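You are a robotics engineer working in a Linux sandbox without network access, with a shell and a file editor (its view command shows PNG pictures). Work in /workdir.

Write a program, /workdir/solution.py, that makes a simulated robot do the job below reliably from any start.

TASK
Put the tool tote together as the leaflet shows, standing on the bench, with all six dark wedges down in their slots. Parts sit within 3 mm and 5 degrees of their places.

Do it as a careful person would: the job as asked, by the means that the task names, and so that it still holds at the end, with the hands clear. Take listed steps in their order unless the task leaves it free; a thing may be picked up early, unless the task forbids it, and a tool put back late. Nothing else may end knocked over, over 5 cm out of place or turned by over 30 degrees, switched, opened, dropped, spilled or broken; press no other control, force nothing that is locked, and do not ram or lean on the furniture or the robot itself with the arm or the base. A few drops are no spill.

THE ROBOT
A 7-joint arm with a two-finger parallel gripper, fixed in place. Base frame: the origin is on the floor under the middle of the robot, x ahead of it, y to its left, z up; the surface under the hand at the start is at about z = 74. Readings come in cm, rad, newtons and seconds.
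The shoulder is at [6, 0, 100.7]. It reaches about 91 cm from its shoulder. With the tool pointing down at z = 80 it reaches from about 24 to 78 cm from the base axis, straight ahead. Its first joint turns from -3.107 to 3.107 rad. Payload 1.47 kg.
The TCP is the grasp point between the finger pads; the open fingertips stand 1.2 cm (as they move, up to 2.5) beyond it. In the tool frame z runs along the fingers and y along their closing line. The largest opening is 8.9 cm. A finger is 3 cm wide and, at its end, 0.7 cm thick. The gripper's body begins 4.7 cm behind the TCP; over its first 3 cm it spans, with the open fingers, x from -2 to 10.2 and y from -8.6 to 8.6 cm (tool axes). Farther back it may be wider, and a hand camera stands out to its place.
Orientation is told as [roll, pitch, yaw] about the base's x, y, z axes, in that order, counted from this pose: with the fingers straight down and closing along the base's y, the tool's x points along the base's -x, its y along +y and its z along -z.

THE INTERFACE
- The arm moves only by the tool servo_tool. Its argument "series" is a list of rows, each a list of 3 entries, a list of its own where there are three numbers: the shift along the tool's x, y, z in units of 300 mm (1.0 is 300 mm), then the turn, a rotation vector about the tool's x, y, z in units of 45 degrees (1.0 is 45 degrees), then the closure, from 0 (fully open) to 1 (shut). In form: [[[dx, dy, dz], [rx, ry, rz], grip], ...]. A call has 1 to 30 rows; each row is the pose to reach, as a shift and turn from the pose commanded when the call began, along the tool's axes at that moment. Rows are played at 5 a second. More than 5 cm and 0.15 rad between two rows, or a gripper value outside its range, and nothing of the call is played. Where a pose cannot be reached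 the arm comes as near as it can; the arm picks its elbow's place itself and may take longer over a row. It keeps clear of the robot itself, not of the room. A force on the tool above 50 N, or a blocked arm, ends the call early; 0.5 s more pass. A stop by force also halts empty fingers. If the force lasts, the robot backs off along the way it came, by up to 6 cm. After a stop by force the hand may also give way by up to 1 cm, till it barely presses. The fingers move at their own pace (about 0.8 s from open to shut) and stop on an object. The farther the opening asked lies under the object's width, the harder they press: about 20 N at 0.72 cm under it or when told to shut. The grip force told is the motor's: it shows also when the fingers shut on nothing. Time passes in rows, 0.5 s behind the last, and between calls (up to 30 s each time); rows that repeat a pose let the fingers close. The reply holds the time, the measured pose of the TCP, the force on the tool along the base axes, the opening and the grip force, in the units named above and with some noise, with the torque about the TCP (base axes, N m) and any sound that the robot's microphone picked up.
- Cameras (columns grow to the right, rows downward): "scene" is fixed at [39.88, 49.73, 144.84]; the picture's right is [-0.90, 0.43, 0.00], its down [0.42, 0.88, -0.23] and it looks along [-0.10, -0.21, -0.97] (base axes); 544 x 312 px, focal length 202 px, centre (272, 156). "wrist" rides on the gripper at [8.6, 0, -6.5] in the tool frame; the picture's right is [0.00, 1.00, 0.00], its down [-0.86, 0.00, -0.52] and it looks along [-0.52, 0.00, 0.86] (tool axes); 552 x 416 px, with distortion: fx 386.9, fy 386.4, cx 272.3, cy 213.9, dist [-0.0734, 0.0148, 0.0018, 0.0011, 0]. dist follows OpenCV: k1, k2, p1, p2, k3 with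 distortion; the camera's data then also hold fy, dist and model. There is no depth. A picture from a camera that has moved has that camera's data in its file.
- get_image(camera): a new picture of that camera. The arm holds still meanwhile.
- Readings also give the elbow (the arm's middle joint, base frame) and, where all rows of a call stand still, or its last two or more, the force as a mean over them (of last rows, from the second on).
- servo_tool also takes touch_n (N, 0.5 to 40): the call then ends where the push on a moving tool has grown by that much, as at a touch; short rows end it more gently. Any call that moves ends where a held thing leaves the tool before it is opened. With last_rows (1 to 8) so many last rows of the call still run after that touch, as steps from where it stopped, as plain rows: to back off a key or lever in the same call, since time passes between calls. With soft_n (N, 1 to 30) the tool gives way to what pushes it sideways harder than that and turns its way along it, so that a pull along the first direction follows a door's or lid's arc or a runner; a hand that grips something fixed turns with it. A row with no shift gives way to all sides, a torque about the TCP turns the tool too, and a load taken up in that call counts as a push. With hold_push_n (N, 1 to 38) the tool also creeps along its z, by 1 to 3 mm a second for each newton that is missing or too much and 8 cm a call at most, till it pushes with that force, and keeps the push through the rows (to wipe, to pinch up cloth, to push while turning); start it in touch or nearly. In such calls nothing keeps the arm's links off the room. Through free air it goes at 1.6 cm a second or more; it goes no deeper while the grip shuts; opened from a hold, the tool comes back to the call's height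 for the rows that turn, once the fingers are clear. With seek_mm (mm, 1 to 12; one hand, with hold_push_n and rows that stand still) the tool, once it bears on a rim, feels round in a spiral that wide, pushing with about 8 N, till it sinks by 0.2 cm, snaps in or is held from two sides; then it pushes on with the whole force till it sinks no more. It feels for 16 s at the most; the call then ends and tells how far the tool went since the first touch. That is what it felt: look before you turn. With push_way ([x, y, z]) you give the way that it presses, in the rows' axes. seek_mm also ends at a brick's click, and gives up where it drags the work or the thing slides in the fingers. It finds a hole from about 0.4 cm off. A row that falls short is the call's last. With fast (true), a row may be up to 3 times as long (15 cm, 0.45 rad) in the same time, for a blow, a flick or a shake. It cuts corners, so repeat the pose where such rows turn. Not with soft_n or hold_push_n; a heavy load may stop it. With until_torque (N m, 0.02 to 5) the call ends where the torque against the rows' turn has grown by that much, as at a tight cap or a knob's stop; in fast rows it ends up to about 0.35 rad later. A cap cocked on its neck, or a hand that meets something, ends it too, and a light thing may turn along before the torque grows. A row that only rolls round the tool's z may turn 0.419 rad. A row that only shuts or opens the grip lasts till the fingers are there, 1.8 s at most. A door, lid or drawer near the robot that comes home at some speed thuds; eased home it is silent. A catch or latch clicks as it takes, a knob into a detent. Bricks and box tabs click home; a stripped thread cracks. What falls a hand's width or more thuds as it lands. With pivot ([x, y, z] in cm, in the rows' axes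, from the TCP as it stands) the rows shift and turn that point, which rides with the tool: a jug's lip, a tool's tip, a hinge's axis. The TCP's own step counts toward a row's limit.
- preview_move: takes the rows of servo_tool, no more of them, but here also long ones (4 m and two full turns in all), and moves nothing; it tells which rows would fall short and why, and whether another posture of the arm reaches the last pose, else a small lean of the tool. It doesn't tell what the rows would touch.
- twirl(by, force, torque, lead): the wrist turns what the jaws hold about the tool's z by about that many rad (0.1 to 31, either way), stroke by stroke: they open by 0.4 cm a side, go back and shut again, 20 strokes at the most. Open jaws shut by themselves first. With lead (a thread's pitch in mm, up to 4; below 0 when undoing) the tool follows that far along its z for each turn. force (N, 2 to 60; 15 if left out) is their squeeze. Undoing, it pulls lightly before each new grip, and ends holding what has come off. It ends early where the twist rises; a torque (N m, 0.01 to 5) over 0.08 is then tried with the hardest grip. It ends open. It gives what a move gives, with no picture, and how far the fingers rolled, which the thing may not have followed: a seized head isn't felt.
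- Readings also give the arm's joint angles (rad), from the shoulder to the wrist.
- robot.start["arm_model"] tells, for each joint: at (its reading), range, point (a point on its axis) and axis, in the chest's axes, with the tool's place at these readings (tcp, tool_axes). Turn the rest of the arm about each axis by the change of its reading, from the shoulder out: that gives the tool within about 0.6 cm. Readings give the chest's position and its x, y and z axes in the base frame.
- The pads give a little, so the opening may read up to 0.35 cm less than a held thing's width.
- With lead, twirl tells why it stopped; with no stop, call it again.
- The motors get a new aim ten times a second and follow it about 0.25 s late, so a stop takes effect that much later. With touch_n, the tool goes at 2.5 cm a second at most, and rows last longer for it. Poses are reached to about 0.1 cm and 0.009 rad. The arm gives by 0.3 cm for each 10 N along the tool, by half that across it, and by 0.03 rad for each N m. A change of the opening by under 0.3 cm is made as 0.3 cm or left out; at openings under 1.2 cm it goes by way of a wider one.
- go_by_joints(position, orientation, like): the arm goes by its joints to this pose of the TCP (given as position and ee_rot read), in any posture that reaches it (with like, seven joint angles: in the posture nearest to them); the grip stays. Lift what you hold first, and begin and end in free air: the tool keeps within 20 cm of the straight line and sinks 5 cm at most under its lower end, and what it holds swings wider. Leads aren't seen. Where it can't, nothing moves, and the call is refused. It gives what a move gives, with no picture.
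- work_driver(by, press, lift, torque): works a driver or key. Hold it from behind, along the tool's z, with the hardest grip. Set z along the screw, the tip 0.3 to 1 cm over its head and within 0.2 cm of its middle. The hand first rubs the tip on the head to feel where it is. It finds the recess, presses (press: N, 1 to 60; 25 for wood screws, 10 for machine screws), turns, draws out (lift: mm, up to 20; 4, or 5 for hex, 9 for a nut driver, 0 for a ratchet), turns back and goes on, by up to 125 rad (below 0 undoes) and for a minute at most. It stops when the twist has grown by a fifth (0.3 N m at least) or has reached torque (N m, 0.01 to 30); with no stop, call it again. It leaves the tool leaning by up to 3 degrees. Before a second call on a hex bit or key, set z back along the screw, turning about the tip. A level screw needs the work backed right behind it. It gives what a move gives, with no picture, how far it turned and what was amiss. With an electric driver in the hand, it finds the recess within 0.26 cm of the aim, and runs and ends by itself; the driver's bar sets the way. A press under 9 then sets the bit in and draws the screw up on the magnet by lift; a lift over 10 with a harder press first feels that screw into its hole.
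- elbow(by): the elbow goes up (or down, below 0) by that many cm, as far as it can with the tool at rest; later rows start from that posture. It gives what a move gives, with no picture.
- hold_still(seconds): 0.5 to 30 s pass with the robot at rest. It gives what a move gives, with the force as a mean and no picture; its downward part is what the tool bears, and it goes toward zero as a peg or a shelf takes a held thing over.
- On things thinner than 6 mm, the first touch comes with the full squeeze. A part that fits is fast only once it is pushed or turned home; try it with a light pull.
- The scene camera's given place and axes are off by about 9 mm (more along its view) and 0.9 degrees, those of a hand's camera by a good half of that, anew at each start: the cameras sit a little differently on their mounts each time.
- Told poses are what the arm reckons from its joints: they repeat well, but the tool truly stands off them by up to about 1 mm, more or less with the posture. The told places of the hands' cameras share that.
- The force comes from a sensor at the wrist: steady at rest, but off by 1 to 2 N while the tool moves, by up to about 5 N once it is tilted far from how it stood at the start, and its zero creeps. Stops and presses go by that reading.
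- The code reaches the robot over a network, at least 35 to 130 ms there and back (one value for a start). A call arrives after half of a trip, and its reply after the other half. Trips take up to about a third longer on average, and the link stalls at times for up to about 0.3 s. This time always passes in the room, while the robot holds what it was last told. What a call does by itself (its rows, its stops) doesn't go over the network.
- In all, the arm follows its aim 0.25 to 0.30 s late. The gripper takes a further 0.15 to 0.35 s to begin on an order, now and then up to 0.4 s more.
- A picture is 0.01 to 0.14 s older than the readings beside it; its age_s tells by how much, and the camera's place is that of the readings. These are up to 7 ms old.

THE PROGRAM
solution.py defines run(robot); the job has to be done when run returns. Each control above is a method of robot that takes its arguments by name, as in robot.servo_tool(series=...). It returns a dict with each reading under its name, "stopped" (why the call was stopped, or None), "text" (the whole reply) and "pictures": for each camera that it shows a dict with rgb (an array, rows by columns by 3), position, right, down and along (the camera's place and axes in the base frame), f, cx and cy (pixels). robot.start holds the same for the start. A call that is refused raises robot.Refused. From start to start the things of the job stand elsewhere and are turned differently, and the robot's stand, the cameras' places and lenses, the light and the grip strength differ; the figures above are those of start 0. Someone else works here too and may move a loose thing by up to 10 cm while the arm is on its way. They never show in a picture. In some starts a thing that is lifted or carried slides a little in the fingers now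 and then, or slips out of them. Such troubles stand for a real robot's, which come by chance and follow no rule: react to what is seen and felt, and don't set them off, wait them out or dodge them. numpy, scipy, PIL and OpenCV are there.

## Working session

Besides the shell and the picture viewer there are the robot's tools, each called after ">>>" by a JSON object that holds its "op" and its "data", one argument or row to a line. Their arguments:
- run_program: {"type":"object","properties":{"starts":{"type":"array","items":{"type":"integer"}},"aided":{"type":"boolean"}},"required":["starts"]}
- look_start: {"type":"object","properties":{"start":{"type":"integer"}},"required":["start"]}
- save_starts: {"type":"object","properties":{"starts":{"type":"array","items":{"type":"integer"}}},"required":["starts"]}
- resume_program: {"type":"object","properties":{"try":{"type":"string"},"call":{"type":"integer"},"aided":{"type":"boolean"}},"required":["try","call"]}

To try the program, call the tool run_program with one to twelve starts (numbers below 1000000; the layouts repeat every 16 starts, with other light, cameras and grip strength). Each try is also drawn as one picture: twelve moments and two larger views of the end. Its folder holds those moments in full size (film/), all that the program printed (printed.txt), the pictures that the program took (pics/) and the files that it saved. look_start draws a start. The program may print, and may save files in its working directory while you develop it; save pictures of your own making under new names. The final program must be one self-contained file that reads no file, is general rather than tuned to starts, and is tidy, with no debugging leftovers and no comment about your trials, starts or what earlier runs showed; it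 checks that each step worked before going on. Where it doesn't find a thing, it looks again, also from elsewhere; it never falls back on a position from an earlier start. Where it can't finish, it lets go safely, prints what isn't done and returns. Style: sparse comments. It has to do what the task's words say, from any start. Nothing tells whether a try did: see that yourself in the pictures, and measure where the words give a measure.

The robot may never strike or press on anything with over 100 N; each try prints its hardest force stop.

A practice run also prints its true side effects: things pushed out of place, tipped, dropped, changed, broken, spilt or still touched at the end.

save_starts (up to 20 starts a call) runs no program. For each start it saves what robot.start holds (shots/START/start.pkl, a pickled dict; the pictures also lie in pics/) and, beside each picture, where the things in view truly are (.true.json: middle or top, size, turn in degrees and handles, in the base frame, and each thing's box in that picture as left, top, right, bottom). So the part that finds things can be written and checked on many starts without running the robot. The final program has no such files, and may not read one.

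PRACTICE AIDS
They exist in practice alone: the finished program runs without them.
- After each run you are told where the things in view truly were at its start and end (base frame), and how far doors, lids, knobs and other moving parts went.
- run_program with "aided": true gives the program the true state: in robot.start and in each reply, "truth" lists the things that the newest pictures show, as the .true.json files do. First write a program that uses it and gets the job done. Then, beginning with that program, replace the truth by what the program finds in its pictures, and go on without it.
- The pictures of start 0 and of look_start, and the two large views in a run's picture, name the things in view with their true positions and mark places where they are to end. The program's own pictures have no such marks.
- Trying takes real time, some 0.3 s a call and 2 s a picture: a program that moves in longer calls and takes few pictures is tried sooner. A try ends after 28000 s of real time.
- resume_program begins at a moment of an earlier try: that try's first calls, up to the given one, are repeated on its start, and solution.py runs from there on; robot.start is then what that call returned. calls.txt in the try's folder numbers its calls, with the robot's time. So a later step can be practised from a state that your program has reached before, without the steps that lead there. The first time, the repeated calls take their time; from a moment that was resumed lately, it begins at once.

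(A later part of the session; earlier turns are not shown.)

```bash
cd /workdir && ls && cat build.sh && wc -l src/*.py && cat src/10_geom.py
```

```text
build.sh
pics
runs
shots
solution.py
src
start0
tmp
#!/bin/bash
cd /workdir; cat src/[1-9]*.py > solution.py; cp solution.py tmp/sol.py
for f in "$@"; do cat $f >> solution.py; done
  241 src/10_geom.py
  321 src/20_vision.py
  153 src/30_arm.py
  130 src/40_bench.py
   74 src/x_base.py
  919 total
"""Assembles the tool tote: ends, four wedges, sides, dividers, handle bar, two wedges.

Lengths are in cm and angles in rad. A pose is a 4x4 matrix in the base frame.
"""
import functools
import itertools

import cv2
import numpy as np
from scipy.spatial import ConvexHull
from scipy.spatial.transform import Rotation

# ---------------------------------------------------------------- geometry

X, Y, Z = np.eye(3)


def pose(R=np.eye(3), t=(0, 0, 0)):
    T = np.eye(4)
    T[:3, :3], T[:3, 3] = R, t
    return T


def shift(*t):
    return pose(t=t if len(t) == 3 else t[0])


def spin(w):
    return pose(cv2.Rodrigues(np.array(w, float))[0])


def spin_about(point, w):
    return shift(point) @ spin(w) @ shift(-np.asarray(point))


def inv(T):
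    return pose(T[:3, :3].T, -T[:3, :3].T @ T[:3, 3])


def carry(T, points):
    return np.asarray(points) @ T[:3, :3].T + T[:3, 3]


def rotvec(T):
    return Rotation.from_matrix(T[:3, :3]).as_rotvec()


def norm(v):
    return np.linalg.norm(v, axis=-1)


def unit(v):
    return v / np.maximum(norm(v), 1e-9)[..., None]


def wrap(angle):
    return (angle + np.pi) % (2 * np.pi) - np.pi


def heading(v):
    return np.arctan2(v[1], v[0])


def blend(A, B, k):
    D = inv(A) @ B
    return A @ shift(D[:3, 3] * k) @ spin(rotvec(D) * k)


def line(A, B, step=1.0, turn=0.1):
    """Poses from A (left out) to B."""
    D = inv(A) @ B
    n = int(max(norm(D[:3, 3]) / step, norm(rotvec(D)) / turn, 1) + 0.999)
    return [blend(A, B, k / n) for k in range(1, n + 1)]


def box(x0, x1, y0, y1, z0, z1, z1_far=None):
    z2 = z1 if z1_far is None else z1_far
    return np.array([[x0, y0, z0], [x1, y0, z0], [x1, y1, z0], [x0, y1, z0],
                     [x0, y0, z1], [x1, y0, z1], [x1, y1, z2], [x0, y1, z2]], float)


def mirrored(blocks, axis):
    return blocks + [b * (1 - 2 * axis) for b in blocks]


def planes(blocks):
    a, b, c = (blocks[:, i] for i in ([0, 4, 0, 1, 2, 3], [1, 5, 1, 2, 3, 0], [2, 6, 5, 6, 7, 4]))
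    normals = unit(np.cross(b - a, c - a))
    normals *= np.sign(((a - blocks.mean(1)[:, None]) * normals).sum(2))[..., None]
    return normals, (normals * a).sum(2)


def hidden(normals, offsets, points, eye):
    """Which points have one of these convex blocks between themselves and the eye."""
    flat = normals.reshape(-1, 3).T
    rate = ((eye - points) @ flat).reshape(len(points), -1, 6)
    rate[np.abs(rate) < 1e-9] = 1e-9
    t = (offsets - (points @ flat).reshape(rate.shape)) / rate
    return (np.where(rate < 0, t, 0).max(2).clip(0) < np.where(rate > 0, t, 1).min(2).clip(None, 1)).any(1)


class Solid:
    """A body made of convex blocks."""

    def __init__(self, blocks):
        self.blocks = np.array(blocks)
        self.normals, self.offsets = planes(self.blocks)
        self.skin = self.blocks.reshape(-1, 3)
        self.hull = self.skin[ConvexHull(self.skin).vertices]
        self.low, self.high = self.skin.min(0), self.skin.max(0)
        self.middle, self.radius = (self.low + self.high) / 2, norm(self.high - self.low) / 2

    def distance(self, points):
        heights = (points @ self.normals.reshape(-1, 3).T).reshape(*points.shape[:-1], -1, 6)
        return (heights - self.offsets).max(-1).min(-1)

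    def inside(self, points):
        return self.distance(points) < 1e-6

    def gap(self, other, T, most=4.0):
        """How far it is to another solid that stands at T in this one's frame."""
        if norm(carry(T, other.middle) - self.middle) > self.radius + other.radius + most:
            return most
        for solid, points in ((self, carry(T, other.skin)), (other, carry(inv(T), self.skin))):
            points = points[((points > solid.low - most) & (points < solid.high + most)).all(1)]
            if len(points) and most > 0:
                most = min(most, solid.distance(points).min())
        return most


class Shape(Solid):
    """A kind of thing, with points along its edges and over its skin.

    twins are the half turns that leave it the same, rests the ways it can lie on a bench.
    """

    def __init__(self, name, tone, blocks, twins=(), rests=(), spacing=0.3):
        super().__init__(blocks)
        self.name, self.tone = name, tone
        self.twins = [np.eye(4)] + [spin_about(self.middle, np.pi * axis) for axis in twins]
        self.rests = [self.set_down(spin(w)) for w in [(0, 0, 0), *rests]]
        self.trace_edges(spacing)
        self.cover_skin(max(0.8, spacing))

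    def set_down(self, T):
        x, y, _ = carry(T, self.middle)
        return shift(-x, -y, -carry(T, self.hull)[:, 2].min()) @ T

    def trace_edges(self, spacing):
        angles = (np.arange(24) + 0.37) * np.pi / 12
        pairs = [(i, (i + 1) % 4) for i in range(4)]
        pairs += [(i + 4, j + 4) for i, j in pairs] + [(i, i + 4) for i in range(4)]
        rows = []
        for block, (i, j) in itertools.product(self.blocks, pairs):
            length = norm(block[j] - block[i])
            if length < 0.2:
                continue
            n = max(1, int(length / spacing))
            along = (block[j] - block[i]) / length
            points = block[i] + np.outer((np.arange(n) + 0.5) / n * length, along)
            u = unit(np.cross(along, [0.3, 0.5, 0.8]))
            ring = np.outer(np.cos(angles), u) + np.outer(np.sin(angles), np.cross(along, u))
            for point, solid in zip(points, self.inside(points[:, None] + 0.01 * ring)):
                if solid.sum() not in (0, 12, 24):
                    rows.append([*point, *along, *unit(ring[~solid].mean(0)), np.cos(solid.mean() * np.pi)])
        rows = np.array(rows)
        keys = np.c_[rows[:, :3] * 1.3 / spacing, np.abs(rows[:, 3:6]) * 5].round()
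        rows = rows[np.unique(keys, axis=0, return_index=True)[1]]
        self.along, self.outward, self.sharpness = rows[:, 3:6], rows[:, 6:9], rows[:, 9]
        self.edges = rows[:, :3] - 0.025 * self.outward * (self.sharpness > 0)[:, None]  # edges are eased

    def cover_skin(self, spacing):
        points = []
        for b in self.blocks:
            counts = [int(norm(b[i] - b[0]) / spacing) + 2 for i in (1, 3, 4)]
            u, v, w = (g.reshape(-1, 1) for g in np.meshgrid(*(np.linspace(0, 1, n) for n in counts)))
            low, high = ((b[k] * (1 - u) + b[k + 1] * u) * (1 - v) + (b[k + 3] * (1 - u) + b[k + 2] * u) * v
                         for k in (0, 4))
            points.append((low * (1 - w) + high * w)[(np.c_[u, v, w] % 1 == 0).any(1)])
        points = np.concatenate(points)
        self.skin = points[np.unique((points * 4).round(), axis=0, return_index=True)[1]]


def slotted_tip(x0, y, half, z0, z1):
    near, far, slot = 11.445, 12.725, 0.64
    return [box(x0, near, y - half, y + half, z0, z1), box(far, 14, y - half, y + half, z0, z1),
            box(near, far, y - half, y - slot, z0, z1), box(near, far, y + slot, y + half, z0, z1)]


def end_blocks():
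    def roof(y):
        return 16.4 - (y - 2.6) * 7.2 / 4.3

    return [box(-1.7, 1.7, -6.9, 6.9, 0, 1.2), box(-0.7, 0.7, -6.9, 6.9, 1.2, 2.56),
            box(-0.7, 0.7, -1.26, 1.26, 2.56, 4.04), box(-0.7, 0.7, -2.6, 2.6, 4.04, 13.36),
            box(-0.7, 0.7, -2.6, 2.6, 15.04, 16.4), box(-0.7, -0.65, -1.24, 1.24, 13.36, 15.04),
            *mirrored([box(-0.7, 0.7, 1.24, 2.6, 13.36, 15.04), box(-0.7, 0.7, 3.94, 4.96, 2.56, 4.04),
                       box(-0.7, 0.7, 2.6, 4.96, 4.04, 16.4, roof(4.96)),
                       box(-0.7, 0.2, 4.96, 6.24, 2.56, roof(4.96), roof(6.24)),
                       box(-0.7, 0.7, 6.24, 6.9, 2.56, roof(6.24), 9.2)], Y)]


def wedge_blocks():
    tip = np.r_[box(-0.4, 0.4, -0.4, 0.4, 0, 1)[:4], box(-0.6, 0.6, -0.6, 0.6, 0, 0.6)[4:]]
    return [box(-0.6, 0.6, -1.2, 1.2, 2.2, 4.2), box(-0.6, 0.6, -0.6, 0.6, 0.6, 2.2), tip]


def stand_blocks():
    cuts = [-16.2] + [(i - 2.5) * 5.6 + d for i in range(6) for d in (-0.67, 0.67)] + [16.2]
    return mirrored([box(-16.2, 16.2, 0.67, 1.8, 0, 2.8)], Y) + [
        box(a, b, -0.67, 0.67, 0, 2.8) for a, b in zip(cuts[::2], cuts[1::2])]


QUARTER = np.pi / 2
BOTTOM = Shape('bottom', 'beech', [box(-10, 10, -4.95, 4.95, 2.6, 4)] + mirrored(
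    [box(5.2, 8, -4.95, 4.95, 0, 2.6)] + mirrored(slotted_tip(10, 2.6, 1.3, 2.6, 4), Y), X), [Z])
END = Shape('end', 'cherry', end_blocks(), [], [Y * (QUARTER + 0.066), -Y * (QUARTER + 0.066)])
SIDE = Shape('side', 'cherry', [box(-10.45, 10.45, -0.6, 0.2, 0, 5.4), box(-2.76, 2.76, 0.2, 0.6, 0, 5.4)]
             + mirrored([box(4.04, 10.45, 0.2, 0.6, 0, 5.4)], X), [Y], [X * QUARTER, -X * QUARTER, Y * QUARTER])
DIVIDER = Shape('divider', 'pine', [box(-5.35, 5.35, -0.6, 0.6, 0, 4)], [X, Y, Z], [X * QUARTER, Y * QUARTER])
HANDLE = Shape('handle bar', 'pine', mirrored(slotted_tip(0, 0, 1.2, 0, 1.6), X), [X, Y, Z], [X * QUARTER])
WEDGE = Shape('wedge', 'walnut', wedge_blocks(), [Z], [Y * QUARTER, X * QUARTER, X * np.pi], 0.2)
STAND = Shape('key stand', 'deal', stand_blocks(), [Z], spacing=0.5)
LEAFLET = Shape('leaflet', 'grey', [carry(shift(0, -9.75, 0.3) @ spin(-0.524 * X), box(-21, 21, 0, 0.1, 0.1, 30))],
                spacing=1.2)


class Thing:
    def __init__(self, shape, T):
        self.shape, self.T = shape, T
        self.seat = None
        self.lost = False

    @property
    def middle(self):
        return carry(self.T, self.shape.middle)

    @property
    def skin(self):
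        return carry(self.T, self.shape.skin)
```

```bash
cd /workdir && cat src/20_vision.py
```

```text
# ---------------------------------------------------------------- vision

CAMERA = pose(Rotation.from_matrix([[0, -0.8558, -0.5172], [1, 0, 0], [0, -0.5172, 0.8558]]).as_matrix(),
              (8.63, 0, -6.41))
# Mean and spread of log(R/G), log(G/B) and log(G), counted from the bench's colour.
TONES = {
    'bench': [((0, 0, 0), (.02, .022, .2)), ((.02, .03, -.55), (.025, .035, .3))],
    'grey': [((-.035, -.12, -.2), (.04, .05, .8))],
    'beech': [((.14, .165, .1), (.025, .03, .2)), ((.2, .27, -.7), (.05, .08, .5))],
    'cherry': [((.35, .3, -.65), (.06, .08, .5))],
    'pine': [((.03, .07, .27), (.02, .025, .15)), ((.09, .17, -.4), (.035, .05, .3))],
    'walnut': [((.23, .14, -1.15), (.05, .08, .3))],
    'deal': [((.08, .19, .15), (.025, .035, .2)), ((.16, .34, -.6), (.05, .08, .4))],
}
ON_BENCH = np.array([3, 3, 0.02, 0.0005, 0.0005, 0.5])


def tip_reach(opening):
    return np.interp(opening, [0, 1.2, 2.7, 4.5, 6.7, 8.9], [2.45, 2.42, 2.36, 2.2, 1.8, 1.2])


def finger_blocks(opening, margin=0.0):
    y, tip, m = opening / 2, tip_reach(opening), margin
    return np.array(mirrored([box(-1.5 - m, 1.5 + m, y - m / 3, y + 0.75 + m, tip - 1.9, tip + m),
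                              box(-1.5 - m, 1.5 + m, y - m / 3, y + 1.35 + m, -4.7, tip - 1.8 + m)], Y))


def sample(image, uv):
    flat = np.asarray(uv, np.float32).reshape(-1, 2)
    pad = -len(flat) % 512
    grid = np.r_[flat, np.zeros((pad, 2), np.float32)].reshape(-1, 512, 2)
    out = cv2.remap(image, grid, None, cv2.INTER_LINEAR, borderMode=cv2.BORDER_REPLICATE)
    return out.reshape(-1, *image.shape[2:])[:len(flat)].reshape(*uv.shape[:-1], *image.shape[2:])


def tone_shares(colour):
    like = {}
    for tone, modes in TONES.items():
        like[tone] = sum((1 + (((colour - np.float32(mean)) / np.float32(spread)) ** 2).sum(-1) / 4) ** -4
                         / np.float32(np.prod(spread) ** 0.5) for mean, spread in modes)
    ground = like['bench'] + like['grey']
    rivals = 0.15 * (sum(like.values()) - ground)
    return {tone: l / (l + 0.01 + rivals + (ground - l if tone in ('bench', 'grey') else ground - 0.15 * l))
            for tone, l in like.items()}


class Camera:
    """What is learnt about a camera: how it sits on its mount and how it shows the bench."""

    def __init__(self):
        self.offset, self.bench = np.eye(4), None


class View:
    def __init__(self, picture, camera, opening=None):
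        self.camera, self.opening = camera, opening
        axes = np.c_[picture['right'], picture['down'], picture['along']]
        self.told = pose(Rotation.from_matrix(axes).as_matrix(), picture['position'])
        self.tool = self.told @ inv(CAMERA)
        self.focal = np.array([picture['f'], picture.get('fy', picture['f'])])
        self.centre = np.array([picture['cx'], picture['cy']]) - 0.5
        self.dist = picture.get('dist', np.zeros(5))
        rgb = np.asarray(picture['rgb'], np.float32)
        self.size = np.array(rgb.shape[1::-1])
        self.image = cv2.GaussianBlur(rgb, (0, 0), 0.6)
        log = np.log(cv2.GaussianBlur(rgb, (0, 0), 1.0) + 4)
        self.colour = np.dstack([log[..., 0] - log[..., 1], log[..., 1] - log[..., 2], log[..., 1]])
        self.shares = None

    @property
    def T(self):
        return self.told @ self.camera.offset

    def tone(self, name):
        if self.shares is None:
            colour = self.colour - self.camera.bench
            plain = (np.abs(colour) < [0.025, 0.03, 0.7]).all(2)
            if plain.mean() > 0.1:
                colour[..., 2] -= np.clip(np.percentile(colour[plain, 2], 60), -0.3, 0.3)
            self.shares = tone_shares(colour)
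        return self.shares[name]

    def project(self, points):
        c = carry(inv(self.T), points)
        depth = np.maximum(c[..., 2], 1)
        x, y = c[..., 0] / depth, c[..., 1] / depth
        k1, k2, p1, p2, k3 = self.dist
        r2 = np.minimum(x * x + y * y, 2)
        gain = 1 + r2 * (k1 + r2 * (k2 + r2 * k3))
        uv = np.stack([x * gain + 2 * p1 * x * y + p2 * (r2 + 2 * x * x),
                       y * gain + p1 * (r2 + 2 * y * y) + 2 * p2 * x * y], -1) * self.focal + self.centre
        return uv, (c[..., 2] > 3) & (uv > 4).all(-1) & (uv < self.size - 5).all(-1)

    def outline(self, blocks):
        mask = np.zeros(self.size[::-1], np.uint8)
        for block in blocks:
            if carry(inv(self.T), block)[:, 2].max() > 3:
                cv2.fillConvexPoly(mask, cv2.convexHull(self.project(block)[0].round().astype(np.int32)), 1)
        return mask

    def fingers(self):
        return [] if self.opening is None else carry(self.tool, finger_blocks(self.opening, 0.15))

    def visible(self, thing, others):
        """Indices of the edge points that this picture can show."""
        shape, T, eye = thing.shape, thing.T, self.T[:3, 3]
        index = np.nonzero(self.project(carry(T, shape.edges))[1])[0]
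        lifted = shape.edges + 0.05 * shape.outward
        if len(index):
            index = index[~hidden(shape.normals, shape.offsets, lifted[index], carry(inv(T), eye))]
        if len(index) and self.opening is not None:
            index = index[~hidden(*planes(self.fingers()), carry(T, lifted[index]), eye)]
        ray = carry(T, shape.middle) - eye
        for other in others:
            k = np.clip((other.middle - eye) @ ray / (ray @ ray), 0, 1)
            near = norm(eye + k * ray - other.middle) < other.shape.radius + k * shape.radius + 1
            if len(index) and near and other is not thing:
                back = inv(other.T)
                index = index[~hidden(other.shape.normals, other.shape.offsets,
                                      carry(back @ T, lifted[index]), carry(back, eye))]
        return index

    def match(self, shape, T, index, span):
        """Seeks each edge point across its edge: offset (px), weight, slope (px per cm), support, rim."""
        points, along, outward = carry(T, shape.edges[index]), *(
            v[index] @ T[:3, :3].T for v in (shape.along, shape.outward))
        rays = points - self.T[:3, 3]
        across = unit(np.cross(rays, along))
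        across *= np.where((across * outward).sum(1) < 0, -1, 1)[:, None]
        rim = np.abs((unit(np.cross(across, along)) * outward).sum(1)) < shape.sharpness[index]
        uv, framed = self.project(points)
        tangent = unit(self.project(points + 0.02 * along)[0] - uv)
        normal = tangent[:, ::-1] * [1, -1]
        gain = ((self.project(points + 0.02 * across)[0] - uv) * normal).sum(1) / 0.02
        normal *= np.sign(gain)[:, None]
        steps = np.arange(-span - 2.5, span + 2.6, 0.5)
        spots = uv[:, None] + normal[:, None] * steps[:, None]
        profile = sum(sample(self.image, spots + k * tangent[:, None]) for k in (-1.5, 0, 1.5)) / 3
        slope = norm(profile[:, 5:-3] - profile[:, 3:-5]) / np.sqrt(profile[:, 4:-4].mean(2) / 120 + 0.1)
        tone = sample(self.tone(shape.tone), spots)
        inner, outer, steps = tone[:, :-8], tone[:, 8:], steps[4:-4]
        fitting = np.where(rim[:, None], (0.15 + 0.85 * inner) * (1 - 0.6 * outer),
                           0.15 + 0.85 * np.minimum(inner, outer))
        merit = slope / (slope + 15) * fitting * np.exp(-0.5 * (steps / (0.6 * span)) ** 2)
        merit = merit[:, 1:-1] * ((slope[:, 1:-1] > slope[:, :-2]) & (slope[:, 1:-1] >= slope[:, 2:]))
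        i, j = np.arange(len(index)), merit.argmax(1) + 1
        a, b, c = slope[i, j - 1], slope[i, j], slope[i, j + 1]
        found = framed & (merit.max(1) > 0)
        offset = np.where(found, steps[j] + 0.25 * (a - c) / np.minimum(a - 2 * b + c, -1e-6), span)
        weight = found * np.clip(b / 20, 0, 1) ** 2 * np.clip(fitting[i, j] * 2.5, 0, 1)
        support = found * np.clip((b - 3) / 7, 0, 1) * np.exp(-0.5 * (offset / 0.9) ** 2)
        support *= np.clip(0.2 + 2 * inner[i, j], 0, 1)
        return offset, weight / (1 + (offset / (0.3 * span)) ** 2) ** 2, across * np.abs(gain)[:, None], support, rim


class Fit:
    """Draws the edges of things that move as one onto those in some pictures.

    spread holds what is known beforehand: three shifts and three turns, about the axes of the pose `about`.
    """

    def __init__(self, things, views, others, spread=ON_BENCH, about=None, spans=(6, 5, 4, 3, 2, 2), move=np.eye(4)):
        about = shift(things[0].T[:3, 3]) if about is None else about
        others = [other for other in others if other not in things]
        back, stiffness = inv(about), np.diag(np.asarray(spread, float) ** -2)
        for step, span in enumerate(spans):
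            if step in (0, len(spans) - 2):
                group = [Thing(thing.shape, move @ thing.T) for thing in things]
                seen = [(view, thing, view.visible(moved, others + group))
                        for view in views for thing, moved in zip(things, group)]
            so_far = back @ move @ about
            H, g = stiffness.copy(), -stiffness @ np.r_[so_far[:3, 3], rotvec(so_far)]
            support, rims = [np.zeros(0)], [np.zeros(0, bool)]
            for view, thing, index in seen:
                if len(index) > 3:
                    offset, weight, slope, good, rim = view.match(thing.shape, move @ thing.T, index, span)
                    slope = slope @ about[:3, :3]
                    J = np.c_[slope, np.cross(carry(back @ move @ thing.T, thing.shape.edges[index]), slope)]
                    H += J.T @ (J * weight[:, None])
                    g += J.T @ (weight * offset)
                    support.append(good)
                    rims.append(rim)
            change = np.linalg.solve(H, g)
            move = about @ shift(change[:3]) @ spin(change[3:]) @ back @ move
        support, rims = np.concatenate(support), np.concatenate(rims)
        self.move, self.T = move, move @ things[0].T
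        self.count, self.total = rims.sum(), support.sum()
        self.score = support[rims].sum() / (self.count + 3)
        self.doubt = np.sqrt(np.diag(np.linalg.inv(H)))


def bench_colour(colours):
    """The commonest warm colour among these."""
    colours = colours[(colours[:, 0] > -0.05) & (colours[:, 1] > 0.02)]
    colours = colours[::max(1, len(colours) // 1500)] / [0.015, 0.02, 0.25]
    near = norm(colours[:, None] - colours) < 1.5
    return np.float32(np.median(colours[near[near.sum(1).argmax()]], 0) * [0.015, 0.02, 0.25])


def calibrate(camera, things, views, spans):
    """Fits the camera's offset together with the things' places. Returns how far the bench's height moved."""
    rise = 0.0
    for span in spans:
        n = 7 + 3 * len(things)
        H, g = np.diag(np.r_[[4.0] * 3, [1e4] * 3, 4.0, np.ones(n - 7)]), np.zeros(n)
        for view, (k, thing) in itertools.product(views, enumerate(things)):
            index = view.visible(thing, things)
            if len(index) < 10:
                continue
            offset, weight, slope, _, _ = view.match(thing.shape, thing.T, index, span)
            points = carry(thing.T, thing.shape.edges[index])
            local = slope @ view.T[:3, :3]
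            J = np.zeros((len(index), n))
            J[:, :7] = np.c_[-local, -np.cross(carry(inv(view.T), points), local), slope[:, 2]]
            J[:, 7 + 3 * k:10 + 3 * k] = np.c_[slope[:, :2], np.cross(points - thing.T[:3, 3], slope)[:, 2]]
            H += J.T @ (J * weight[:, None])
            g += J.T @ (weight * offset)
        change = np.linalg.solve(H, g)
        camera.offset = camera.offset @ shift(change[:3]) @ spin(change[3:6])
        for thing, (x, y, turn) in zip(things, change[7:].reshape(-1, 3)):
            thing.T = shift(x, y, change[6]) @ spin_about(thing.T[:3, 3], turn * Z) @ thing.T
        rise += change[6]
    return rise


def floor_grid(low, high, cell):
    return np.stack(np.meshgrid(*(np.arange(a, b, cell) for a, b in zip(low, high))), -1)


def at_height(grid, z):
    return np.concatenate([grid, np.full((*grid.shape[:-1], 1), z)], -1)


def template_peaks(shape, rest, evidence, grid, count):
    """Places on the grid where slices of the resting shape agree with evidence(height)."""
    cell = grid[0, 1, 0] - grid[0, 0, 0]
    hull = carry(rest, shape.hull)
    top, reach = hull[:, 2].max(), norm(hull[:, :2]).max()
    half = int((reach + 1.5) / cell) + 1
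    patch = floor_grid([-half * cell] * 2, [(half + 0.5) * cell] * 2, cell / 2)[:4 * half + 1, :4 * half + 1]
    layers = []
    for z in [top - 0.1] + ([0.55 * top, 0.2 * top] if top > 3 else []):
        solid = shape.inside(carry(inv(rest), at_height(patch, z))).astype(np.float32)
        if shape is LEAFLET or not solid.any():
            solid = np.max([shape.inside(carry(inv(rest), at_height(patch, z + d)))
                            for d in np.arange(-1.2, 0.1, 0.1)], 0).astype(np.float32)
        ring = cv2.dilate(solid, np.ones((2 * int(2 / cell) + 1,) * 2)) - cv2.dilate(solid, np.ones((3, 3)))
        kernel = solid / solid.sum() - (0.3 if layers else 0.7) * ring / ring.sum()
        layers.append((kernel * (0.5 if layers else 1), evidence(z)))
    halves = any(np.allclose((rest @ twin @ inv(rest))[:3, :3], spin(np.pi * Z)[:3, :3], atol=0.01)
                 for twin in shape.twins) or (shape is not LEAFLET and top > 5)
    turns = np.arange(0, np.pi if halves else 2 * np.pi, min(0.26, 1.0 / reach))
    best, best_turn = np.full(grid.shape[:2], -9, np.float32), np.zeros(grid.shape[:2])
    for turn in turns:
        warp = cv2.getRotationMatrix2D((2 * half, 2 * half), -np.degrees(turn), 1)
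        score = 0
        for kernel, layer in layers:
            turned = cv2.blur(cv2.warpAffine(kernel, warp, kernel.shape), (3, 3))[::2, ::2] * 4
            score = score + cv2.filter2D(layer, -1, turned, borderType=cv2.BORDER_CONSTANT)
        best_turn[score > best] = turn
        best = np.maximum(best, score)
    best /= (len(layers) + 1) / 2
    peaks = []
    for _ in range(count):
        cell_index = np.unravel_index(best.argmax(), best.shape)
        peaks.append((best[cell_index], shift(*grid[cell_index], 0) @ spin(best_turn[cell_index] * Z) @ rest))
        best[norm(grid - grid[cell_index]) < max(1.5, 0.3 * reach)] = -9
    return peaks


def evidence_for(shape, views, others, grid, level):
    """How far the pictures agree that the shape's colour is at some height over the grid."""
    maps = []
    for view in views:
        free = 1 - view.outline(view.fingers()).astype(np.float32)
        for other in others:
            covered = cv2.dilate(view.outline(carry(other.T, other.shape.blocks)), np.ones((5, 5)))
            free *= 1 - covered * (1 if other.shape is LEAFLET else np.minimum(1, 3 * view.tone(other.shape.tone)))
        maps.append(np.dstack([free * view.tone(shape.tone), free]))

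    def evidence(z):
        total = 0
        for view, both in zip(views, maps):
            uv, framed = view.project(at_height(grid, level + z))
            total = total + sample(both, uv) * framed[..., None]
        return (total[..., 0] / (total[..., 1] + 0.4)).astype(np.float32)

    return evidence


def turned_round(shape, T):
    return spin_about(carry(T, shape.middle), np.pi * Z) @ T


def best_facing(shape, fit, views, others):
    """Ends and sides look much the same both ways round: takes the way that shows more of their edges."""
    if shape not in (END, SIDE):
        return fit
    other_way = Fit([Thing(shape, turned_round(shape, fit.T))], views, others, spans=(3, 2, 2))
    return max(fit, other_way, key=lambda f: f.total)


def overlap(shape, T, other):
    return other.shape.inside(carry(inv(other.T) @ T, shape.skin)).mean()


def search(shape, views, others, low, high, level, rests, count=4):
    """Fits of the shape where it may rest between the corners low and high, best first."""
    grid = floor_grid(low, high, 0.3 if shape is WEDGE else 1.0 if shape is LEAFLET else 0.4)
    evidence = evidence_for(shape, views, others, grid, level)
    fits = []
    for rest in rests:
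        for merit, T in template_peaks(shape, rest, evidence, grid, count):
            if merit > 0.12:
                fit = Fit([Thing(shape, shift(0, 0, level) @ T)], views, others, spans=(8, 6, 5, 4, 3, 2, 2))
                fit = best_facing(shape, fit, views, others)
                if fit.count > 20 and all(overlap(shape, fit.T, other) < 0.1 for other in others):
                    fits.append(fit)
    return sorted(fits, key=lambda f: -f.score)
```

```bash
cd /workdir && cat src/30_arm.py src/40_bench.py tmp/d1.py tmp/lay.py
```

```text
# ---------------------------------------------------------------- arm

DOWN = pose(np.diag([-1.0, 1.0, -1.0]))
FULL = 8.88
LOWEST, HIGHEST = np.array([[-1.5, -1.3, -1, 0.6, -1.4, 0.2, -2.65], [2.0, 1.5, 1, 3.08, 1.4, 2.7, 2.65]])


class Trouble(Exception):
    """A step went otherwise than planned."""


class Arm:
    def __init__(self, robot):
        self.robot, self.reply, self.camera = robot, robot.start, Camera()
        model = robot.start['arm_model']
        chest = pose(np.transpose(robot.start['chest axes']), robot.start['chest position'])
        self.zero, self.pivots = np.array(model['at']), carry(chest, model['point'])
        self.axes = unit(np.array(model['axis']) @ chest[:3, :3].T)
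        self.twists = [pose(np.cross(np.eye(3), axis), np.cross(pivot, axis)) * np.c_[[1, 1, 1, 0]]
                       for pivot, axis in zip(self.pivots, self.axes)]
        self.home = chest @ pose(np.transpose(model['tool_axes']), model['tcp'])
        self.shoulder = self.pivots[1]
        self.T, self.asked = self.measured, FULL

    @property
    def measured(self):
        return pose(Rotation.from_euler('xyz', self.reply['ee_rot']).as_matrix(), self.reply['position']) @ DOWN

    @property
    def opening(self):
        return self.reply['opening']

    @property
    def joints(self):
        return np.array(self.reply['joint angles'])

    def forward(self, q):
        """Tool poses, and the joints' pivots and axes, for rows of joint angles."""
        T, pivots, axes = np.tile(np.eye(4), (len(q), 1, 1)), [], []
        for pivot, axis, K, angle in zip(self.pivots, self.axes, self.twists, (q - self.zero).T[..., None, None]):
            pivots.append(T[:, :3, :3] @ pivot + T[:, :3, 3])
            axes.append(T[:, :3, :3] @ axis)
            T = T @ (np.eye(4) + np.sin(angle) * K + (1 - np.cos(angle)) * (K @ K))
        return T @ self.home, np.stack(pivots, 1), np.stack(axes, 1)

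    def solve(self, goals):
        """Joint angles with the elbow up for a stack of tool poses, and which of these are within reach."""
        goals = np.reshape(goals, (-1, 4, 4))
        azimuth = heading((goals[:, :3, 3] - 25 * goals[:, :3, 2] - self.shoulder).T)
        q = np.tile([0, 0.3, 0, 1.5, 0, 1.3, 0], (len(goals), 1))
        q[:, 0], q[:, 6] = azimuth, wrap(azimuth - heading(goals[:, :3, 0].T))
        used = [0, 1, 3, 4, 5, 6]
        for _ in range(12):
            T, pivots, axes = self.forward(q)
            error = np.c_[goals[:, :3, 3] - T[:, :3, 3], 15 * np.cross(T[:, :3, :3], goals[:, :3, :3], axis=1).sum(2)]
            reached = norm(error) < 0.03
            if reached.all():
                break
            J = np.dstack([np.cross(axes, T[:, None, :3, 3] - pivots), 30 * axes])[:, used]
            change = np.linalg.solve(J @ J.transpose(0, 2, 1) + 0.5 * np.eye(6), J @ error[..., None])[..., 0]
            q[:, used] += change / np.maximum(1, np.abs(change).max(1) / 0.6)[:, None]
            q = np.clip(q, LOWEST, HIGHEST)
        return q, reached & (norm((pivots[:, 5] - self.shoulder)[:, :2]) > 15)

    def between(self, qa, qb):
        ends = self.forward(np.array([qa, qb]))[0]
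        sweep = np.abs(qb - qa)
        n = int(max(norm(ends[0, :3, 3] - ends[1, :3, 3]) / 1.8, (sweep[0] + sweep[4:].sum()) / 0.1)) + 2
        return list(self.forward(np.linspace(qa, qb, n))[0])

    def follow(self, poses, opening=None, **options):
        """Plays the poses as rows. Tells whether the last was reached with no stop."""
        if opening is not None:
            self.asked = opening
        for first in range(0, len(poses), 25):
            part = poses[first:first + 25]
            rows = [[(D[:3, 3] / 30).tolist(), (rotvec(D) / (np.pi / 4)).tolist(), 1 - self.asked / FULL]
                    for D in inv(self.T) @ np.array(part)]
            self.reply = self.robot.servo_tool(series=rows, **options)
            self.T = part[-1]
            if self.reply['stopped'] or 'out of reach' in self.reply['text']:
                self.T = self.measured
                return False
        return True

    def move(self, goal, step=1.0, **options):
        return self.follow(line(self.T, goal, step, min(0.1, step / 12)), **options)

    def set_opening(self, opening):
        self.follow([self.T] * 5, opening)

    def force(self):
        self.follow([self.T] * 3)
        return np.array(self.reply.get('mean force', self.reply['ft_force']))

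    def by_joints(self, goal):
        self.reply = self.robot.go_by_joints(
            position=goal[:3, 3].tolist(), like=self.solve(goal)[0][0].tolist(),
            orientation=Rotation.from_matrix((goal @ DOWN)[:3, :3]).as_euler('xyz').tolist())
        self.T = self.measured

    def picture(self):
        return View(self.robot.get_image(camera='wrist')['pictures']['wrist'], self.camera, self.opening)


@functools.lru_cache(None)
def hand_solids(opening):
    knuckle, half = tip_reach(opening) - 5.9, max(5, opening / 2 + 4.15)
    return Solid(finger_blocks(opening)), Solid([
        box(-2, 2, -half, half, -9, knuckle), box(-3.8, 3.8, -5.2, 5.2, -15, -7.7), box(-5, 5, -5, 5, -31, -15),
        box(6.8, 10.4, -2, 2, -8.8, -4.5), box(2, 8, -1, 1, -15, -7)])


def hand(opening):
    return hand_solids(round(float(opening), 1))


# For each shape: the axis that the jaws close along, the width there, and spots for the pads to cover.
PADS = {
    END: [(X, 1.4, [(0, 0, 14.6), (0, 5, 7), (0, -5, 7)]), (Z, 1.2, [(1.4, 0, 0.6), (-1.4, 0, 0.6)])],
    SIDE: [(Y, 1.2, [(x, 0, z) for x in (0, -1.3, 1.3, -6, 6, -8.8, 8.8) for z in (1.5, 3.9)]),
           (Z, 5.4, [(x, 0, 2.7) for x in (0, -6, 6, -8.8, 8.8)])],
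    DIVIDER: [(Y, 1.2, [(x, 0, z) for x in (0, -3.8, 3.8) for z in (1.4, 2.6)]),
              (Z, 4, [(x, 0, 2) for x in (0, -3.8, 3.8)])],
    HANDLE: [(Y, 2.4, [(x, 0, 0.8) for x in np.linspace(-12, 12, 17)]), (Z, 1.6, [(0, 0, 0.8)])],
    WEDGE: [(Y, 2.4, [(0, 0, 3.2)]), (X, 1.2, [(0, 0, 3.2)])],
}


class Grasps:
    """The ways to hold a shape: tool poses in its frame, with their widths and the pads' area on it."""

    def __init__(self, shape):
        small = shape is WEDGE
        pad = at_height(floor_grid((-1.35, -1.1), (1.4, 2.3), 0.18), 0)[..., [0, 2, 1]].reshape(-1, 3)
        found = []
        for (axis, width, spots), sign, turn in itertools.product(
                PADS[shape], (1, -1), np.linspace(0, 2 * np.pi, 48 if small else 24, endpoint=False)):
            ahead = carry(spin(turn * axis), np.roll(axis, 1))
            R = np.c_[np.cross(sign * axis, ahead), sign * axis, ahead]
            for spot, bite, aside in itertools.product(
                    spots, (1.2, 0.8, 0.4, 0.1, -0.2) if small else (1.4, 0.9, 0.35, 0.1),
                    (0, -0.6, 0.6, -0.9, 0.9, -1.2, 1.2) if small else (0,)):
                G = pose(R, spot) @ shift(aside, 0, bite - 2.35)
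                touched = min(shape.inside(carry(G, pad + side * (width / 2 - 0.1) * Y)).sum() for side in (1, -1))
                body = hand(width)[1]
                if touched * 0.18 ** 2 > (0.75 if small else 1.2) and body.gap(shape, inv(G), 0.4) >= 0.4:
                    found.append((G, width, touched * 0.18 ** 2))
        self.G, self.width, self.area = map(np.array, zip(*found))


grasps_of = functools.lru_cache(None)(Grasps)

# ---------------------------------------------------------------- the bench

STOCK = {BOTTOM: 1, LEAFLET: 1, END: 2, SIDE: 2, STAND: 1, HANDLE: 1, DIVIDER: 2, WEDGE: 6}


class Bench:
    """Knows what stands where, and how to get about and look without touching it."""

    def __init__(self, robot):
        self.arm = Arm(robot)
        self.things, self.level, self.floor = [], 74.0, 0.0
        self.held = self.hold = self.outline = self.fence = None

    def of(self, shape):
        return [thing for thing in self.things if thing.shape is shape]

    def set_outline(self, points):
        """The bench reaches at least as far as these points; the hand stays near them and the robot."""
        self.outline = points[ConvexHull(points[:, :2]).vertices, :2]
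        self.fence = ConvexHull(np.r_[self.outline, self.arm.shoulder[None, :2]]).equations

    def beyond_fence(self, points):
        return (points[..., :2] @ self.fence[:, :2].T + self.fence[:, 2]).max(-1)

    def gaps(self, T, opening, most=2.0):
        fingers, body = hand(opening)
        back = inv(T)
        for thing in self.things:
            if thing is not self.held and not thing.lost:
                there = back @ thing.T
                gap = min(fingers.gap(thing.shape, there, most), body.gap(thing.shape, there, most + 0.4) - 0.4)
                if self.held:
                    gap = min(gap, self.held.shape.gap(thing.shape, inv(self.hold) @ there, most))
                yield thing, gap

    def room(self, T, opening, most=2.0):
        """The least gap round the hand at T and what it holds."""
        points = carry(T, np.concatenate([solid.hull for solid in hand(opening)]))
        least = min(points[:, 2].min() - self.level - self.floor, 10.5 - self.beyond_fence(points).max(), most)
        if self.held:
            least = min(least, carry(T @ self.hold, self.held.shape.hull)[:, 2].min() - self.level + 0.6)
        return min([least] + [gap for _, gap in self.gaps(T, opening, most)])

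    def raised(self, T, z):
        inward = unit((self.arm.shoulder - T[:3, 3]) * [1, 1, 0])
        options = np.array([shift(k * inward + max(0, z - T[2, 3]) * Z) @ T for k in (0, 1, 2, 4, 7, 11, 16, -5, -10)])
        q, reached = self.arm.solve(options)
        return (options[reached.argmax()], q[reached.argmax()]) if reached.any() else None

    def route(self, goal, opening):
        """The lowest clear way: up, across by the joints, and down."""
        here = self.arm.T
        tight = min(self.room(here, opening), self.room(goal, opening), 0.7) - 0.15
        D = inv(here) @ goal
        if norm(D[:3, 3]) < 5 and norm(rotvec(D)) < 0.3:
            if all(self.room(T, opening, 0.7) > tight for T in line(here, goal)):
                return line(here, goal)
        for z in min(here[2, 3], goal[2, 3]) + np.array([0, 1.5, 3, 5, 7, 10, 13, 16, 20, 24, 29, 35]):
            tops = self.raised(here, z), self.raised(goal, z)
            if None in tops:
                continue
            (A, qa), (B, qb) = tops
            across, up, down = self.arm.between(qa, qb)[1:-1] + [B], line(here, A, 1.5), line(B, goal, 1.5)
            if (all(self.room(T, opening, 1.3) > 1.2 for T in across[::-1])
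                    and all(self.room(T, opening, 0.7) > tight for T in up + down)):
                return up + [A] + across + [B] + down
        raise Trouble('no clear way')

    def travel(self, goal, opening=None):
        arm = self.arm
        if not self.held and abs(arm.joints[2]) > 0.35 and self.room(arm.T, arm.opening, 4) > 3.5:
            arm.by_joints(arm.T)
        path = self.route(goal, max(arm.opening, opening or 0))
        if not arm.follow(path, opening):
            raise Trouble('stopped on the way')
        if norm(arm.measured[:3, 3] - goal[:3, 3]) > 0.2:
            arm.T = arm.measured

    def viewpoint(self, target, distance, azimuth, slant=0.55):
        """A free tool pose from which the camera looks at the target, about as asked."""
        asked = np.array(list(itertools.product(np.arange(-7, 9) * np.pi / 8, (0.1, 0.32, 0.55, 0.8), (1, 1.2, 1.5))))
        asked = asked[np.argsort(np.abs(asked[:, 0]) + 2 * np.abs(asked[:, 1] - slant) + 2 * asked[:, 2])]
        poses = np.array([shift(target) @ spin((azimuth + turn) * Z) @ DOWN @ spin((tilt - 0.544) * -Y)
                          @ pose(CAMERA[:3, :3]) @ shift(0, 0, -distance * far) @ inv(CAMERA)
                          for turn, tilt, far in asked])
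        for T in poses[self.arm.solve(poses)[1]]:
            eye = (T @ CAMERA)[:3, 3]
            spots = target + np.outer(np.linspace(0.2, 1, 40), eye - target)
            if self.room(T, FULL) > 1.5 and all(
                    t.lost or t is self.held or t.shape.distance(carry(inv(t.T), spots)).min() > 0.3
                    for t in self.things):
                return T

    def view(self, target, distance, azimuth, slant=0.55):
        T = self.viewpoint(np.asarray(target, float), distance, azimuth, slant)
        if T is None:
            return []
        self.travel(T, FULL)
        return [self.arm.picture()]

    def rough_bottom(self):
        view = View(self.arm.robot.get_image(camera='scene')['pictures']['scene'], Camera())
        grid = floor_grid((15, -60), (90, 80), 0.7)
        uv, framed = view.project(at_height(grid, self.level))
        near = np.abs(norm(grid - self.arm.shoulder[:2]) - 54) < 26
        view.camera.bench = bench_colour(sample(view.colour, uv)[framed & near])
        evidence = evidence_for(BOTTOM, [view], [], grid, self.level)
        T = template_peaks(BOTTOM, BOTTOM.rests[0], lambda z: evidence(z) * near, grid, 1)[0][1]
        away = T[:2, 1] @ (T[:3, 3] - self.arm.shoulder)[:2] > 0
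        return shift(0, 0, self.level) @ T @ spin((QUARTER if away else -QUARTER) * Z)

    def tour(self, frame, stops):
        self.set_outline(carry(frame, box(-14, 14, -28, 28, 0, 0)))
        return [view for u, v, azimuth, slant in stops
                for view in self.view(carry(frame, [u, v, 0]), 42, heading(frame[:, 0]) + azimuth, slant)]

    def survey(self):
        arm = self.arm
        self.floor = 27
        arm.move(shift(0, 0, max(0, self.level + 33 - arm.T[2, 3])) @ arm.T, 2)
        frame = self.rough_bottom()
        outward = frame[:3, 3] - arm.shoulder
        arm.by_joints(shift(arm.shoulder + 42 * unit(outward * [1, 1, 0]) + (self.level + 35 - arm.shoulder[2]) * Z)
                      @ spin((heading(outward) - 0.9) * Z) @ DOWN)
        views = self.tour(frame, [(10, -10, -0.8, 0.8), (4, -30, -1.1, 0.55), (-8, -28, -2.2, 0.32),
                                  (0, 0, -1.9, 0.55), (-6, 0, 3.1, 0.1), (0, 0, 1.9, 0.55),
                                  (-8, 28, 2.2, 0.32), (4, 30, 1.1, 0.55), (10, 10, 0.8, 0.8)])
        self.floor = 0
        return frame, views

def run(robot):
    import pickle
    pics=[]
    class R:
        start=robot.start
        def __getattr__(s,n):
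            f=getattr(robot,n)
            def g(**k):
                o=f(**k)
                if n=='get_image': pics.append(o['pictures'])
                else: print(n,o['clock'],o['position'],o['joint angles'],o['stopped'],'REACH' if 'out of reach' in o['text'] else '')
                return o
            return g
    b=Bench(R()); frame,views=b.survey()
    pickle.dump((frame,pics),open('survey.pkl','wb'))
from sol import *
import json
KIND={'tote bottom':BOTTOM,'tote end':END,'grooved side':SIDE,'tote divider':DIVIDER,'handle bar':HANDLE,'tusk wedge':WEDGE,'key stand':STAND,'leaflet':LEAFLET}
def layout(s):
    best=max((json.load(open(f'shots/{k}/pics/000_scene.true.json'))['things'] for k in [s]+[k for k in range(100,120) if k%16==s]),key=len)
    return [Thing(KIND[t['name']],shift(*t['centre'][:2],74)@spin(np.radians(t['yaw'])*Z)) for t in best]
if __name__=='__main__':
    ims=[]
    for s in range(16):
        im=np.full((480,480,3),255,np.uint8); f=lambda p:np.c_[340-p[:,1]*3.8-(100 if s in(6,9) else 0),440-p[:,0]*4*.95].round().astype(np.int32)
        for r in (30,72): cv2.circle(im,tuple(f(np.array([[6,0.]]))[0]),int(r*3.8),(200,200,200),1)
        for t in layout(s):
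            c={'beech':(100,170,230),'cherry':(40,60,170),'pine':(60,200,200),'walnut':(0,0,0),'deal':(0,160,0),'grey':(220,220,220)}[t.shape.tone]
            for b in carry(t.T,t.shape.blocks): cv2.fillConvexPoly(im,cv2.convexHull(f(b)),c)
            if t.shape in(END,SIDE): cv2.line(im,*map(tuple,f(carry(t.T,[[0,0,0],[3,0,0] if t.shape is END else [0,3,0]]))),(255,0,0),1)
        cv2.putText(im,str(s),(5,25),0,.8,(0,0,0),2); ims.append(im)
    cv2.imwrite('tmp/v.png',np.vstack([np.hstack(ims[i:i+4]) for i in range(0,16,4)]))
```

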